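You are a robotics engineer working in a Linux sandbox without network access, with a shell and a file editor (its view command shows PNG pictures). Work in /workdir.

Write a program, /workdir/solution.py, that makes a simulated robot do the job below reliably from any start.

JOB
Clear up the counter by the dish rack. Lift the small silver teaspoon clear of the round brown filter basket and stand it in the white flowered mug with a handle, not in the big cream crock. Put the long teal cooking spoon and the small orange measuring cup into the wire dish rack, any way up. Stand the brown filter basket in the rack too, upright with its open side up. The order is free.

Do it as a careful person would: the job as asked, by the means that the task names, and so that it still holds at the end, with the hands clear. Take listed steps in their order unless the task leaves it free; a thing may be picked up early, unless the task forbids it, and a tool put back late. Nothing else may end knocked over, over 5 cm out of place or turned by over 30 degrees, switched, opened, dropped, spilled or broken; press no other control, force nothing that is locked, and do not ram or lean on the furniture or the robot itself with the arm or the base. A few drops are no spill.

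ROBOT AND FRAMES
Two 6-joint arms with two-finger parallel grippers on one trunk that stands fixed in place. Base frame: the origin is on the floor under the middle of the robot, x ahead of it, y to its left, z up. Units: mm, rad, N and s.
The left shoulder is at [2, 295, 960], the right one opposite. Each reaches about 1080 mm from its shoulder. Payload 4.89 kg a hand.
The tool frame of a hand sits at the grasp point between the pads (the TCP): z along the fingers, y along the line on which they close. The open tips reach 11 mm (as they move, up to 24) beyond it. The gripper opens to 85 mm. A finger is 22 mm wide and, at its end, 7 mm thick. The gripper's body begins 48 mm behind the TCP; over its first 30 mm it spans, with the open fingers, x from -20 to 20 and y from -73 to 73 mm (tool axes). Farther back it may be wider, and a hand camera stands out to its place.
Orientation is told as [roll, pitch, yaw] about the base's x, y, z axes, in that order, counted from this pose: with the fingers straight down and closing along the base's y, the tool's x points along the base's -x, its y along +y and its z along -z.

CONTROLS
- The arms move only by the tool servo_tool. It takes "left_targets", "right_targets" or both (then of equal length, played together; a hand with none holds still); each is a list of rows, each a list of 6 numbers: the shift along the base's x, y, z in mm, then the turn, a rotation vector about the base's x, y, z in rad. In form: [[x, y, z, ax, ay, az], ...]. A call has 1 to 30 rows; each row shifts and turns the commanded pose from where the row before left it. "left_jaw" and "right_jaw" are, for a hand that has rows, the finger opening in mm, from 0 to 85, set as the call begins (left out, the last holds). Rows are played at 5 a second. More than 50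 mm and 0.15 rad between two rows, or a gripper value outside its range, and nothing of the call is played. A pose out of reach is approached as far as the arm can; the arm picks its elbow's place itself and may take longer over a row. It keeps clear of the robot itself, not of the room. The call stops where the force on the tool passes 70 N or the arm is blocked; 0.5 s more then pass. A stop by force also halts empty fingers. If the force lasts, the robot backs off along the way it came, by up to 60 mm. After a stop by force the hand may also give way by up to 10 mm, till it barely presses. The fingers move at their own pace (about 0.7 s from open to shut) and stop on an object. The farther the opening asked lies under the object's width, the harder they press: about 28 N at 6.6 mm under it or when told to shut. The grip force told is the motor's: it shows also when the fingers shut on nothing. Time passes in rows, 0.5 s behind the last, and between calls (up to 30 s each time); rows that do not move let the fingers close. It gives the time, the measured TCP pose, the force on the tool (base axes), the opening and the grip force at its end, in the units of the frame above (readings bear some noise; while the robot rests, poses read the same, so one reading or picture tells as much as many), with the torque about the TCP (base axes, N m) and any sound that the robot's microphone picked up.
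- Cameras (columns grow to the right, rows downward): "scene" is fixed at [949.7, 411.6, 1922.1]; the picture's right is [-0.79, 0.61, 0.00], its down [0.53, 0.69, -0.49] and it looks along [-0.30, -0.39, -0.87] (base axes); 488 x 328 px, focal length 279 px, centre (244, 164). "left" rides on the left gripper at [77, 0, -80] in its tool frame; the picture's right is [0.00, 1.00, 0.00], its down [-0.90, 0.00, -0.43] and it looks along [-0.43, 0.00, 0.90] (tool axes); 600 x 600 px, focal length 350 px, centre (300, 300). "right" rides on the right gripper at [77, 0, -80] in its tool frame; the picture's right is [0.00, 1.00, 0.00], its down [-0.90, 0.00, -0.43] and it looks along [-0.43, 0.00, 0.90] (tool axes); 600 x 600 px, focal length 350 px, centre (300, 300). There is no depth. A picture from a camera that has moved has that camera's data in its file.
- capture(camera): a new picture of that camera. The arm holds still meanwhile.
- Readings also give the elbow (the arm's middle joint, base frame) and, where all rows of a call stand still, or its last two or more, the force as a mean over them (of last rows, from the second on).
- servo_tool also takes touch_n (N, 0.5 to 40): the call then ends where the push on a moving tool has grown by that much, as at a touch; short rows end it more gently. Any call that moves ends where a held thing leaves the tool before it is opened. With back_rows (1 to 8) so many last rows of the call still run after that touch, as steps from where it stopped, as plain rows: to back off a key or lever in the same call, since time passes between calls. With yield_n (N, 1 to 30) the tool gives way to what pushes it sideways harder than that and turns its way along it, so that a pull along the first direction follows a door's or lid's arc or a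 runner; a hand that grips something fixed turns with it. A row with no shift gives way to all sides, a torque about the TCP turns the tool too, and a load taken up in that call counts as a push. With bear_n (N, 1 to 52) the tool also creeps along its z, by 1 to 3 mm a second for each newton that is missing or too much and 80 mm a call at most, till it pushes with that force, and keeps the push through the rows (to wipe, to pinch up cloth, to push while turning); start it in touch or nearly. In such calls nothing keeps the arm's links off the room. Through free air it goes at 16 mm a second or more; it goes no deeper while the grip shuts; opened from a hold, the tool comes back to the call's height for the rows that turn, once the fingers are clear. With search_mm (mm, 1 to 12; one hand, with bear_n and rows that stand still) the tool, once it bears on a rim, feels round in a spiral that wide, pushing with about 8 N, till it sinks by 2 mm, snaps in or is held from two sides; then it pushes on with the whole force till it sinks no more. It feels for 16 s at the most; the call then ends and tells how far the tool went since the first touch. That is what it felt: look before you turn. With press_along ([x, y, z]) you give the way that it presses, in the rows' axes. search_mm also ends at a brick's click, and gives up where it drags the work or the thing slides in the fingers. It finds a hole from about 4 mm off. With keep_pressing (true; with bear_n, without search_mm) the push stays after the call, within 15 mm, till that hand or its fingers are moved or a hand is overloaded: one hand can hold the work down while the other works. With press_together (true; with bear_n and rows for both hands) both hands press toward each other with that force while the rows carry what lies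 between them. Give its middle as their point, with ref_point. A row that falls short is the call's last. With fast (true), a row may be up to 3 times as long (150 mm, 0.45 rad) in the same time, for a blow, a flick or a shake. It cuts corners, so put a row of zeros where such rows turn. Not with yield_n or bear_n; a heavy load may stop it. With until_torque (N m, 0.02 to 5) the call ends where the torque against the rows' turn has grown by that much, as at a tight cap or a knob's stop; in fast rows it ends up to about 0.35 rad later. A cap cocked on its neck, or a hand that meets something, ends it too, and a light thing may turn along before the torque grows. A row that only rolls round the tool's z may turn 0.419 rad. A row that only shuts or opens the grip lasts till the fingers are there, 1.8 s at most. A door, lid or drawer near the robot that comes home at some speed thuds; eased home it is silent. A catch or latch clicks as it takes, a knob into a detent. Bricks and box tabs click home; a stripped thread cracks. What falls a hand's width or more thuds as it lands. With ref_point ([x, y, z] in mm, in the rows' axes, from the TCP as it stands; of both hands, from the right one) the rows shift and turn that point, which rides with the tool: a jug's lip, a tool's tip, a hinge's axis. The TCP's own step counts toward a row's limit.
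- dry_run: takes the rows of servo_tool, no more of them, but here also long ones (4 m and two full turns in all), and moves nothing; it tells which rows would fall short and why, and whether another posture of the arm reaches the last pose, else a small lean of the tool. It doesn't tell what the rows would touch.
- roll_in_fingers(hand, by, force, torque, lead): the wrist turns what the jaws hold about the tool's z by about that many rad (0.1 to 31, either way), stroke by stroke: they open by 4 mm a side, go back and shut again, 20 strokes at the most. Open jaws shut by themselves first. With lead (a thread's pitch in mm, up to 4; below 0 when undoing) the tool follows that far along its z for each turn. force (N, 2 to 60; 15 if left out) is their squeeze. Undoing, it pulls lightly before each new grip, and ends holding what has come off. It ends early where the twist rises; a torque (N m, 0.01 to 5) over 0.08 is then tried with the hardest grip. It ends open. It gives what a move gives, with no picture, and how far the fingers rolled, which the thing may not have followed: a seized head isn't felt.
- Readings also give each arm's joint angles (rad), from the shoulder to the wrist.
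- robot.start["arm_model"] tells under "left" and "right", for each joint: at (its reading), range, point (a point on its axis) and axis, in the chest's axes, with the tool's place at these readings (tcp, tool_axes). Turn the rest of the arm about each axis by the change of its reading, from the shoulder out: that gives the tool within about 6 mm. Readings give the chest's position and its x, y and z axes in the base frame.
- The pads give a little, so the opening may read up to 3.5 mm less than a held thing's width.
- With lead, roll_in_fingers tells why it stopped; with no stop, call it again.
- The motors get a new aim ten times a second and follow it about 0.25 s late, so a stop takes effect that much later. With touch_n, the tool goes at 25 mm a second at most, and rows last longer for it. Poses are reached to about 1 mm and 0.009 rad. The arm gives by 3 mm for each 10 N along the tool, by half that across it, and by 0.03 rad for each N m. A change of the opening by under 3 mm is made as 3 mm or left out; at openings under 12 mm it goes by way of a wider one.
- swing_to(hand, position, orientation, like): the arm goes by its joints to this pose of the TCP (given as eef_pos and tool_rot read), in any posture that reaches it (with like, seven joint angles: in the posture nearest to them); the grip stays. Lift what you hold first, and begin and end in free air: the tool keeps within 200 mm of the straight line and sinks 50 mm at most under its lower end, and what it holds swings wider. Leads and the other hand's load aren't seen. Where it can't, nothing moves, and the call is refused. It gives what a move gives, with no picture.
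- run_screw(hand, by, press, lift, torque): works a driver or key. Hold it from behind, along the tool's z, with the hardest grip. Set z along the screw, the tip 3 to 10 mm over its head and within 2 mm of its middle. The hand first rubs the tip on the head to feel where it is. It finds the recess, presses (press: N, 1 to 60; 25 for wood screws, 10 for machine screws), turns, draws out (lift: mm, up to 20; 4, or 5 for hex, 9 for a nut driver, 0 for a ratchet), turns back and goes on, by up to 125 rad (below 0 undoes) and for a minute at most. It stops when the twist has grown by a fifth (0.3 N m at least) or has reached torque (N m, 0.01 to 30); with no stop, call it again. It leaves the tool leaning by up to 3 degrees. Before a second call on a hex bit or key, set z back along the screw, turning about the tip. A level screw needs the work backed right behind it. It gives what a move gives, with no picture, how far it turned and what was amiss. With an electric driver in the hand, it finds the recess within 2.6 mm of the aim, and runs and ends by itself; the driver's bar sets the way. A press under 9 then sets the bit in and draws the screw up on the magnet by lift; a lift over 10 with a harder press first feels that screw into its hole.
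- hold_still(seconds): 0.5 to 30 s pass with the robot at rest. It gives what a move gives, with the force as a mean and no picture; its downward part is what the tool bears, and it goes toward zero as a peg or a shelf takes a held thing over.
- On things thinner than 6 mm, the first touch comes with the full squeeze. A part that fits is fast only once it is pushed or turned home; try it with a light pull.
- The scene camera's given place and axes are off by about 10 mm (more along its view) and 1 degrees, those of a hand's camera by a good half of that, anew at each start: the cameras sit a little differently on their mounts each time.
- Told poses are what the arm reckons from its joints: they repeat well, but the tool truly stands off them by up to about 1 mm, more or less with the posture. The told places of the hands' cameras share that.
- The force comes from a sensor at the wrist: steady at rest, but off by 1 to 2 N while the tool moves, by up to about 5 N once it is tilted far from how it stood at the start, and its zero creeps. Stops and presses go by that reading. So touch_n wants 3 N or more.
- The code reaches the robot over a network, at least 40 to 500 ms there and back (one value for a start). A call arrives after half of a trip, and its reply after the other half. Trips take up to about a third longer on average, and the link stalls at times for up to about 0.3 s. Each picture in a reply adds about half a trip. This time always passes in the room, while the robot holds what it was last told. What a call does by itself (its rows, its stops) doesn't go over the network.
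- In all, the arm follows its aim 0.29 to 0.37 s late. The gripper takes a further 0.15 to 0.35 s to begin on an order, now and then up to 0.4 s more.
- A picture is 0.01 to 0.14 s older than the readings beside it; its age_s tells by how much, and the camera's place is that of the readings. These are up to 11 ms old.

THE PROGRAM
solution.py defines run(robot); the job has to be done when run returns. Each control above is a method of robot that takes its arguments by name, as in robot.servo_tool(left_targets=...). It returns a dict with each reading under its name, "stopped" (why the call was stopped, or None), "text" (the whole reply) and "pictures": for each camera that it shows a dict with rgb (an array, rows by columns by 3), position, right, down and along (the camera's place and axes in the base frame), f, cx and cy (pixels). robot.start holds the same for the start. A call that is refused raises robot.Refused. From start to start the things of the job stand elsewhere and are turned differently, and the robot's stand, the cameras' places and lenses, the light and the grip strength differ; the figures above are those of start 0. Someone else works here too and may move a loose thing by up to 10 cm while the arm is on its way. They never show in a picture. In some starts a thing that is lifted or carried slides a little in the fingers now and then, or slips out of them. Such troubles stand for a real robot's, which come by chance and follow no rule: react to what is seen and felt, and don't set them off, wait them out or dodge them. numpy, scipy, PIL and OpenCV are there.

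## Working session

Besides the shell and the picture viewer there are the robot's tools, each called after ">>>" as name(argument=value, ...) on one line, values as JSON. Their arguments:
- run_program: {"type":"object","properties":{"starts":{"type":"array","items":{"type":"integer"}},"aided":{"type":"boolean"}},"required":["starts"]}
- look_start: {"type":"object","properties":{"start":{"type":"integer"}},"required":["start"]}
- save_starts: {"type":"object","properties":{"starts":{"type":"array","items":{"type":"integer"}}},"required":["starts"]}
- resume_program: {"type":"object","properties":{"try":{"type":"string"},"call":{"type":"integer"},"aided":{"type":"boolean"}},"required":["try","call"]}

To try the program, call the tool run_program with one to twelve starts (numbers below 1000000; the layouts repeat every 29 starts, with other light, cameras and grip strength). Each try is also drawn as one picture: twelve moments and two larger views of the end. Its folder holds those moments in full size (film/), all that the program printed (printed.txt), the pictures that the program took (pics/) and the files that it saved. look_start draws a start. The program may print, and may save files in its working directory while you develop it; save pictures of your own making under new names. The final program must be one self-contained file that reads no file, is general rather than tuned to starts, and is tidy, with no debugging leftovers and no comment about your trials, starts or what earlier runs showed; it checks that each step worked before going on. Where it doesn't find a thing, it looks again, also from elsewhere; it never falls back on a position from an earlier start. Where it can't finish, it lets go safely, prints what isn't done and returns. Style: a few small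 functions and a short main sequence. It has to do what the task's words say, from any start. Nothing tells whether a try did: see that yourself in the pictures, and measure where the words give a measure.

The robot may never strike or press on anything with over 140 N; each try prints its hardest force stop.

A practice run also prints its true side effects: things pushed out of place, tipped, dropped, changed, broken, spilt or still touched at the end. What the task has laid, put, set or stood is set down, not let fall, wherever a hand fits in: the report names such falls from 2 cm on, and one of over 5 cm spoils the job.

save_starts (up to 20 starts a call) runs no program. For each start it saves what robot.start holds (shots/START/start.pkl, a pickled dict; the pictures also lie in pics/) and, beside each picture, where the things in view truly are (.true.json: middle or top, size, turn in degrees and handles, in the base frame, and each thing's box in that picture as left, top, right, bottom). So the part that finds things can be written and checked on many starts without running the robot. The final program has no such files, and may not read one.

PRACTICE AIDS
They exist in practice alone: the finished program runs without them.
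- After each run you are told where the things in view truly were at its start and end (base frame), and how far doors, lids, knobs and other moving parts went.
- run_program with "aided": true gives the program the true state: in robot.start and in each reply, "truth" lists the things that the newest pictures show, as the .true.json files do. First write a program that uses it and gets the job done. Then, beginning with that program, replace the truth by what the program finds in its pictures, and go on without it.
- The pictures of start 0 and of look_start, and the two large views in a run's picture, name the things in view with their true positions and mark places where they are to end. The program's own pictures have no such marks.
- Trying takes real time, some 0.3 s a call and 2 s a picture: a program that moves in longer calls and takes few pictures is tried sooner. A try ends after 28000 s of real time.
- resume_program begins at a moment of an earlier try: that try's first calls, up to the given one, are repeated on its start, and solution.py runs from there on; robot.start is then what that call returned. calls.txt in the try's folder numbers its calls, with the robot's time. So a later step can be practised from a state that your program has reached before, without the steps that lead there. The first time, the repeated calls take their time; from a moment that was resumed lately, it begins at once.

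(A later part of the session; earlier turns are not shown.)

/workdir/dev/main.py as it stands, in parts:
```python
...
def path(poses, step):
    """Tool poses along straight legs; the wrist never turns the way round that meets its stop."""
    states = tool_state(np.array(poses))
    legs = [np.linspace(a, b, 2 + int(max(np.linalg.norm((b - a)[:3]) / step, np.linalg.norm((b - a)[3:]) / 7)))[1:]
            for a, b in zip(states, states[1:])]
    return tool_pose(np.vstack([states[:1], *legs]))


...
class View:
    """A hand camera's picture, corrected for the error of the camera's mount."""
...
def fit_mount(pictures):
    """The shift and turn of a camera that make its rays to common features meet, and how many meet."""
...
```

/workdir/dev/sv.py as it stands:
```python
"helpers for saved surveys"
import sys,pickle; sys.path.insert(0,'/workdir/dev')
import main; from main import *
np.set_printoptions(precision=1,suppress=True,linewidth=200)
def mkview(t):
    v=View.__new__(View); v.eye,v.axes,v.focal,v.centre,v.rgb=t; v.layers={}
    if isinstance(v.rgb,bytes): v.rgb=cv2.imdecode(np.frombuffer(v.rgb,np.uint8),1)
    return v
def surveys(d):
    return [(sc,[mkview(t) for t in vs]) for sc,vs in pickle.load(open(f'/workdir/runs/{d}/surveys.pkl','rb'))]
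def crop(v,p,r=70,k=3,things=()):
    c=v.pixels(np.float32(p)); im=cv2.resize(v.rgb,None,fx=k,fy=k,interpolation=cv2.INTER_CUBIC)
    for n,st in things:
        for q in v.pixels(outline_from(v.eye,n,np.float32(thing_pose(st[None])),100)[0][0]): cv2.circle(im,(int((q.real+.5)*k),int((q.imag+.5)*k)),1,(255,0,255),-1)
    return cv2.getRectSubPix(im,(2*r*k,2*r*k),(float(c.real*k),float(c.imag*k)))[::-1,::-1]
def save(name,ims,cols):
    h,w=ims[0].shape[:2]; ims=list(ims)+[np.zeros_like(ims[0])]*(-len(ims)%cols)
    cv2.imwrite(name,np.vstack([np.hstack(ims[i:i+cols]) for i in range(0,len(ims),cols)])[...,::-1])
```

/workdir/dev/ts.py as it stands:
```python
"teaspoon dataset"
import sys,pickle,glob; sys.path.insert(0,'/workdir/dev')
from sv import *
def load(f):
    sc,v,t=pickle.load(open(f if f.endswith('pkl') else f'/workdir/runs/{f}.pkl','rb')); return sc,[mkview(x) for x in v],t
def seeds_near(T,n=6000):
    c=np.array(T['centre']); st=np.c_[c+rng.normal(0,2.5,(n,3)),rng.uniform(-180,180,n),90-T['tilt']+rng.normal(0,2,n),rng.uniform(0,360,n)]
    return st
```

View /tmp/last.png

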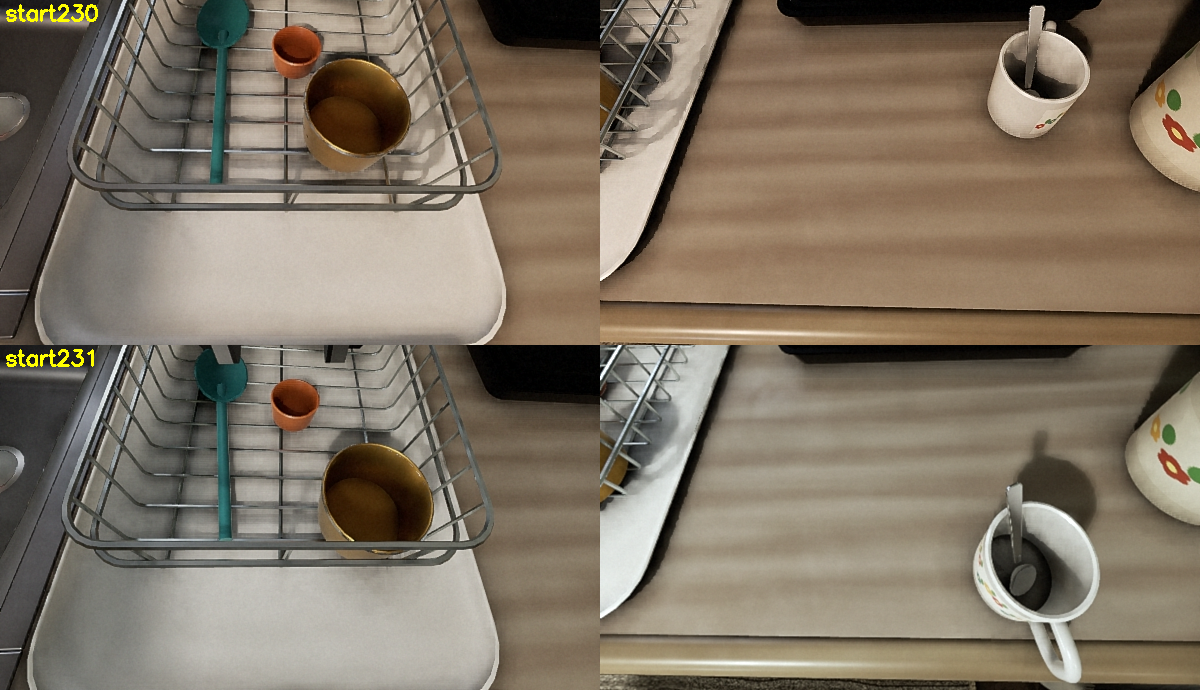

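View /workdir/runs/030_start231/film.png

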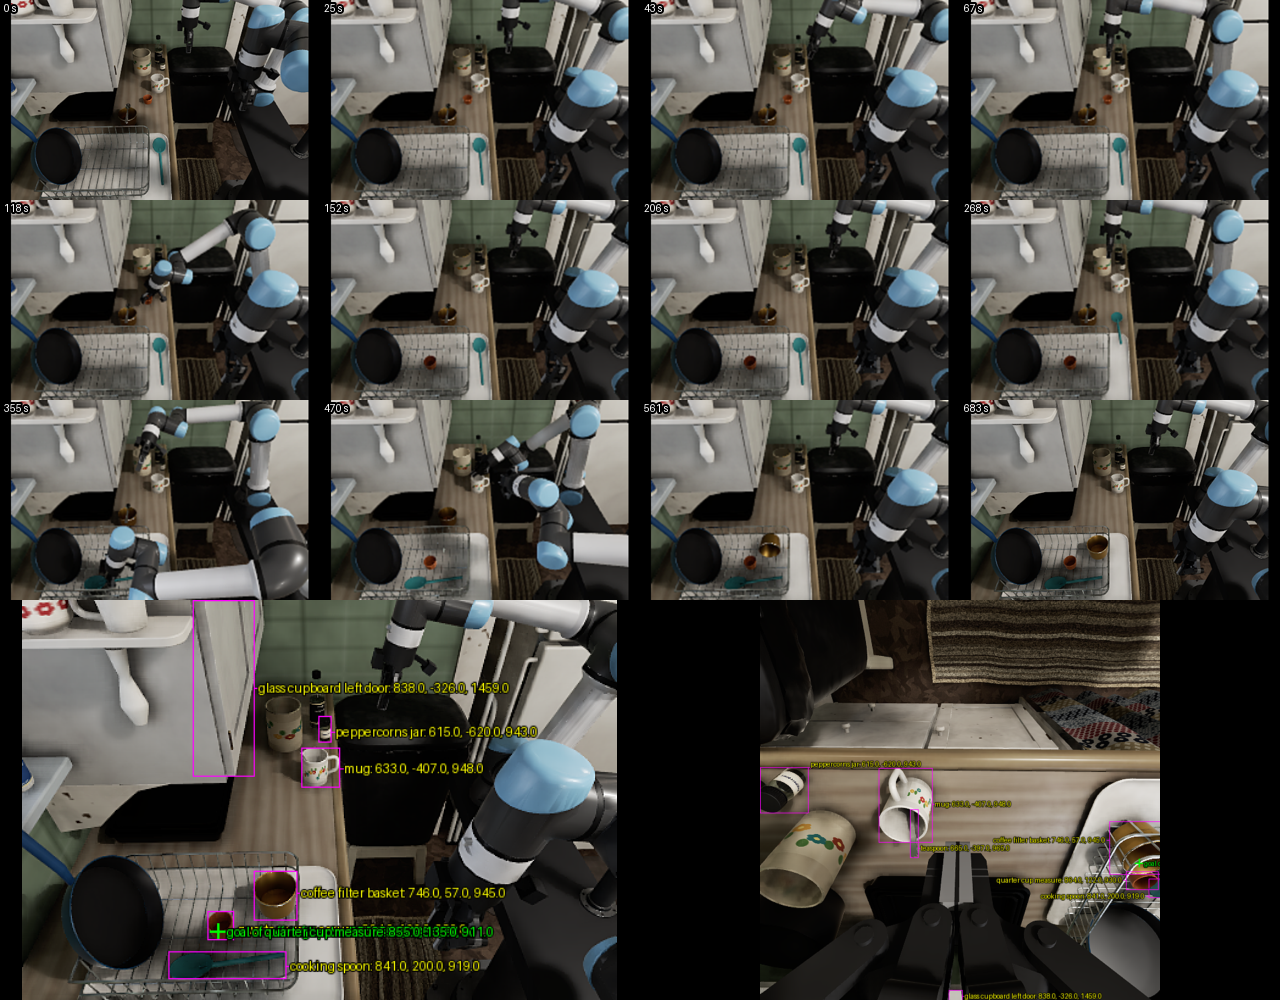

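>>> run_program(starts=[232,233,234,235,236,237,238,239], aided=false)

```text
start 232: the program ran to its end; ended at 559 s after 194 calls; force stops 0; side effects: none; picture: runs/031_start232/film.png
truly, at the start (base frame, mm): teaspoon middle [860.0, -141.0, 969.0], turned 180.0 degrees; mug middle [795.0, -367.0, 948.0], turned 134.0 degrees; cooking spoon middle [695.0, 97.0, 911.0], turned -177.0 degrees; dish rack top [905.0, 135.0, 911.0], turned 180.0 degrees; coffee filter basket middle [860.0, -140.0, 933.0], turned 180.0 degrees; quarter cup measure middle [659.0, -188.0, 918.0], turned 90.0 degrees
truly, at the end (base frame, mm): teaspoon middle [822.0, -375.0, 964.0], turned 102.0 degrees; mug middle [795.0, -367.0, 948.0], turned 135.0 degrees; cooking spoon middle [895.0, 199.0, 919.0], turned -84.0 degrees; dish rack top [905.0, 135.0, 911.0], turned -180.0 degrees; coffee filter basket middle [830.0, 75.0, 945.0], turned 163.0 degrees; quarter cup measure middle [915.0, 122.0, 930.0], turned 102.0 degrees
truly, parts that move: glass cupboard left door turns from 0 (shut) to 95 (open) degrees: 0 at the start, 0 to 0 on the way, 0 at the end; towel drawer slides from 0 (shut) to 402 (open) mm: -0 at the start, -0 to -0 on the way, -0 at the end
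done

start 233: the program ran to its end; ended at 596 s after 193 calls; force stops 0; side effects: none; picture: runs/031_start233/film.png
truly, at the start (base frame, mm): teaspoon middle [810.0, -141.0, 969.0], turned 180.0 degrees; mug middle [726.0, -380.0, 948.0], turned 46.0 degrees; cooking spoon middle [645.0, 97.0, 911.0], turned -177.0 degrees; dish rack top [855.0, 135.0, 911.0], turned 180.0 degrees; coffee filter basket middle [810.0, -140.0, 933.0], turned 180.0 degrees; quarter cup measure middle [674.0, -138.0, 918.0], turned 81.0 degrees
truly, at the end (base frame, mm): teaspoon middle [729.0, -390.0, 966.0], turned 75.0 degrees; mug middle [726.0, -380.0, 948.0], turned 46.0 degrees; cooking spoon middle [838.0, 201.0, 919.0], turned -83.0 degrees; dish rack top [855.0, 135.0, 911.0], turned 180.0 degrees; coffee filter basket middle [776.0, 75.0, 945.0], turned 158.0 degrees; quarter cup measure middle [865.0, 122.0, 930.0], turned 114.0 degrees; glass cupboard left door middle [838.0, -326.0, 1459.0], turned to 0.0 degrees (shut 0.0, open 95.0); peppercorns jar middle [615.0, -620.0, 943.0], turned -150.0 degrees
truly, parts that move: glass cupboard left door turns from 0 (shut) to 95 (open) degrees: 0 at the start, 0 to 0 on the way, 0 at the end
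done

start 234: the program ran to its end; ended at 884 s after 301 calls; force stops 0; side effects: none; picture: runs/031_start234/film.png
truly, at the start (base frame, mm): teaspoon middle [860.0, -92.0, 969.0], turned 180.0 degrees; mug middle [745.0, -289.0, 948.0], turned 157.0 degrees; cooking spoon middle [695.0, 147.0, 911.0], turned -177.0 degrees; dish rack top [905.0, 185.0, 911.0], turned 180.0 degrees; coffee filter basket middle [860.0, -90.0, 933.0], turned 180.0 degrees; quarter cup measure middle [721.0, -119.0, 918.0], turned 39.0 degrees
truly, at the end (base frame, mm): teaspoon middle [774.0, -294.0, 963.0], turned 105.0 degrees; mug middle [745.0, -289.0, 948.0], turned 157.0 degrees; cooking spoon middle [892.0, 249.0, 919.0], turned -82.0 degrees; dish rack top [905.0, 185.0, 911.0], turned 180.0 degrees; coffee filter basket middle [832.0, 127.0, 945.0], turned 163.0 degrees; quarter cup measure middle [905.0, 173.0, 930.0], turned 94.0 degrees; peppercorns jar middle [665.0, -570.0, 943.0], turned -150.0 degrees
truly, parts that move: glass cupboard left door turns from 0 (shut) to 95 (open) degrees: 0 at the start, 0 to 0 on the way, 0 at the end
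cooking spoon: it slipped out of the fingers
teaspoon: the teaspoon was not found
teaspoon: the teaspoon was not found
not done: teaspoon

start 235: the program ran to its end; ended at 577 s after 193 calls; force stops 0; side effects: none; picture: runs/031_start235/film.png
truly, at the start (base frame, mm): teaspoon middle [860.0, -141.0, 969.0], turned 180.0 degrees; mug middle [776.0, -325.0, 948.0], turned 50.0 degrees; cooking spoon middle [695.0, 97.0, 911.0], turned -177.0 degrees; dish rack top [905.0, 135.0, 911.0], turned 180.0 degrees; coffee filter basket middle [860.0, -140.0, 933.0], turned 180.0 degrees; quarter cup measure middle [675.0, -205.0, 918.0], turned -34.0 degrees
truly, at the end (base frame, mm): teaspoon middle [777.0, -334.0, 966.0], turned 73.0 degrees; mug middle [776.0, -325.0, 948.0], turned 50.0 degrees; cooking spoon middle [894.0, 200.0, 919.0], turned -83.0 degrees; dish rack top [905.0, 135.0, 911.0], turned 180.0 degrees; coffee filter basket middle [828.0, 76.0, 945.0], turned 158.0 degrees; quarter cup measure middle [915.0, 126.0, 930.0], turned 37.0 degrees
truly, parts that move: glass cupboard left door turns from 0 (shut) to 95 (open) degrees: 0 at the start, 0 to 0 on the way, 0 at the end
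done

start 236: the program ran to its end; ended at 765 s after 238 calls; force stops 0; side effects: none; picture: runs/031_start236/film.png
truly, at the start (base frame, mm): teaspoon middle [860.0, -191.0, 969.0], turned 180.0 degrees; mug middle [745.0, -435.0, 948.0], turned 160.0 degrees; cooking spoon middle [695.0, 47.0, 911.0], turned -177.0 degrees; dish rack top [905.0, 85.0, 911.0], turned 180.0 degrees; coffee filter basket middle [860.0, -190.0, 933.0], turned 180.0 degrees; quarter cup measure middle [656.0, -260.0, 918.0], turned 119.0 degrees
truly, at the end (base frame, mm): teaspoon middle [778.0, -444.0, 967.0], turned 112.0 degrees; mug middle [745.0, -435.0, 948.0], turned 160.0 degrees; cooking spoon middle [896.0, 149.0, 919.0], turned -83.0 degrees; coffee filter basket middle [823.0, 29.0, 945.0], turned -107.0 degrees; quarter cup measure middle [914.0, 74.0, 930.0], turned 136.0 degrees
truly, parts that move: glass cupboard left door turns from 0 (shut) to 95 (open) degrees: 0 at the start, 0 to 0 on the way, 0 at the end; towel drawer slides from 0 (shut) to 402 (open) mm: -0 at the start, -0 to -0 on the way, -0 at the end
measuring cup: it is no longer where it was
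filter basket: it slipped out of the fingers
done

start 237: the program ran to its end; ended at 856 s after 278 calls; force stops 0; side effects: none; picture: runs/031_start237/film.png
truly, at the start (base frame, mm): teaspoon middle [860.0, -92.0, 969.0], turned 180.0 degrees; mug middle [820.0, -292.0, 948.0], turned 156.0 degrees; cooking spoon middle [695.0, 147.0, 911.0], turned -177.0 degrees; dish rack top [905.0, 185.0, 911.0], turned 180.0 degrees; coffee filter basket middle [860.0, -90.0, 933.0], turned 180.0 degrees; quarter cup measure middle [696.0, -287.0, 918.0], turned -127.0 degrees
truly, at the end (base frame, mm): teaspoon middle [853.0, -296.0, 968.0], turned 164.0 degrees; mug middle [820.0, -292.0, 948.0], turned 156.0 degrees; cooking spoon middle [895.0, 262.0, 919.0], turned -89.0 degrees; dish rack top [905.0, 185.0, 911.0], turned 180.0 degrees; coffee filter basket middle [831.0, 127.0, 945.0], turned 142.0 degrees; quarter cup measure middle [910.0, 175.0, 930.0], turned -69.0 degrees; peppercorns jar middle [665.0, -570.0, 943.0], turned -150.0 degrees
truly, parts that move: glass cupboard left door turns from 0 (shut) to 95 (open) degrees: 0 at the start, 0 to 0 on the way, 0 at the end
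teaspoon: the teaspoon was not found
teaspoon: the teaspoon was not found
not done: teaspoon

start 238: the program ran to its end; ended at 901 s after 286 calls; force stops 0; side effects: none; picture: runs/031_start238/film.png
truly, at the start (base frame, mm): teaspoon middle [860.0, -92.0, 969.0], turned 180.0 degrees; mug middle [767.0, -329.0, 948.0], turned -111.0 degrees; cooking spoon middle [695.0, 147.0, 911.0], turned -177.0 degrees; dish rack top [905.0, 185.0, 911.0], turned 180.0 degrees; coffee filter basket middle [860.0, -90.0, 933.0], turned 180.0 degrees; quarter cup measure middle [762.0, -127.0, 918.0], turned 28.0 degrees
truly, at the end (base frame, mm): teaspoon middle [792.0, -313.0, 969.0], turned 158.0 degrees; mug middle [767.0, -329.0, 948.0], turned -111.0 degrees; cooking spoon middle [895.0, 253.0, 919.0], turned -83.0 degrees; dish rack top [905.0, 185.0, 911.0], turned 180.0 degrees; coffee filter basket middle [829.0, 126.0, 945.0], turned 160.0 degrees; quarter cup measure middle [907.0, 176.0, 930.0], turned 34.0 degrees; peppercorns jar middle [665.0, -570.0, 943.0], turned -150.0 degrees
truly, parts that move: glass cupboard left door turns from 0 (shut) to 95 (open) degrees: 0 at the start, 0 to 0 on the way, 0 at the end
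teaspoon: the teaspoon was not found
teaspoon: the teaspoon was not found
not done: teaspoon

start 239: the program ran to its end; ended at 583 s after 194 calls; force stops 0; side effects: none; picture: runs/031_start239/film.png
truly, at the start (base frame, mm): teaspoon middle [860.0, -142.0, 969.0], turned 180.0 degrees; mug middle [748.0, -425.0, 948.0], turned 171.0 degrees; cooking spoon middle [695.0, 97.0, 911.0], turned -177.0 degrees; dish rack top [905.0, 135.0, 911.0], turned 180.0 degrees; coffee filter basket middle [860.0, -140.0, 933.0], turned 180.0 degrees; quarter cup measure middle [737.0, -239.0, 918.0], turned 96.0 degrees
truly, at the end (base frame, mm): mug middle [748.0, -425.0, 948.0], turned 171.0 degrees; cooking spoon middle [893.0, 201.0, 919.0], turned -83.0 degrees; dish rack top [905.0, 135.0, 911.0], turned 180.0 degrees; coffee filter basket middle [827.0, 79.0, 945.0], turned 155.0 degrees; quarter cup measure middle [913.0, 124.0, 930.0], turned 89.0 degrees
truly, parts that move: glass cupboard left door turns from 0 (shut) to 95 (open) degrees: 0 at the start, 0 to 0 on the way, 0 at the end
done
```

```bash
cd /workdir; ls runs/031_start234/pics | head -4; cat runs/031_start234/pics/$(ls runs/031_start234/pics | grep json | sed -n 5p); cat > dev/plain.py <<'E'
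"views of the last surveys of a run without logs"
import sys,glob,json,pickle,os; sys.path.insert(0,'/workdir/dev')
from ts import *
def pic(f):
    j=json.load(open(f[:-3]+'json')); j={k:(np.array(v) if isinstance(v,list) else v) for k,v in j.items()}
    j['rgb']=cv2.imread(f)[...,::-1].copy(); return j
def views_of(run):
    fs=sorted(glob.glob(f'/workdir/runs/{run}/pics/*_left.png')+glob.glob(f'/workdir/runs/{run}/pics/*_right.png'))
    c=f'/workdir/runs/{run}/mounts.pk'
    if not os.path.exists(c): pickle.dump({h:fit_mount([pic(f) for f in fs if h in f][:7])[0] for h in ('left','right')},open(c,'wb'))
    M=pickle.load(open(c,'rb'))
    return [(os.path.basename(f),f,M['left' if 'left' in f else 'right']) for f in fs]
def mk(t): return View(pic(t[1]),t[2])
E
cat > /tmp/a.py <<'E'
import sys; sys.path.insert(0,'/workdir/dev')
from plain import *
ims=[]
for run,c in (('031_start234',[774,-294,963]),('031_start237',[853,-296,968]),('031_start238',[792,-313,969]),('031_start239',[780,-428,963])):
    V=views_of(run); ims+=[crop(mk(t),np.add(c,[-8,0,10]),r=65,k=2) for t in V[-4:]]
save('/tmp/a.png',ims,4)
E
python3 /tmp/a.py
```

```text
000_left.json
000_left.png
000_right.json
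000_right.png
{"position": [496.7, 89.6, 1256.1], "right": [-0.8733, 0.4712, 0.1237], "down": [0.4056, 0.5628, 0.7202], "along": [0.2697, 0.6791, -0.6827], "f": 349.9, "cx": 300.0, "cy": 300.0, "age_s": 0.051}
```

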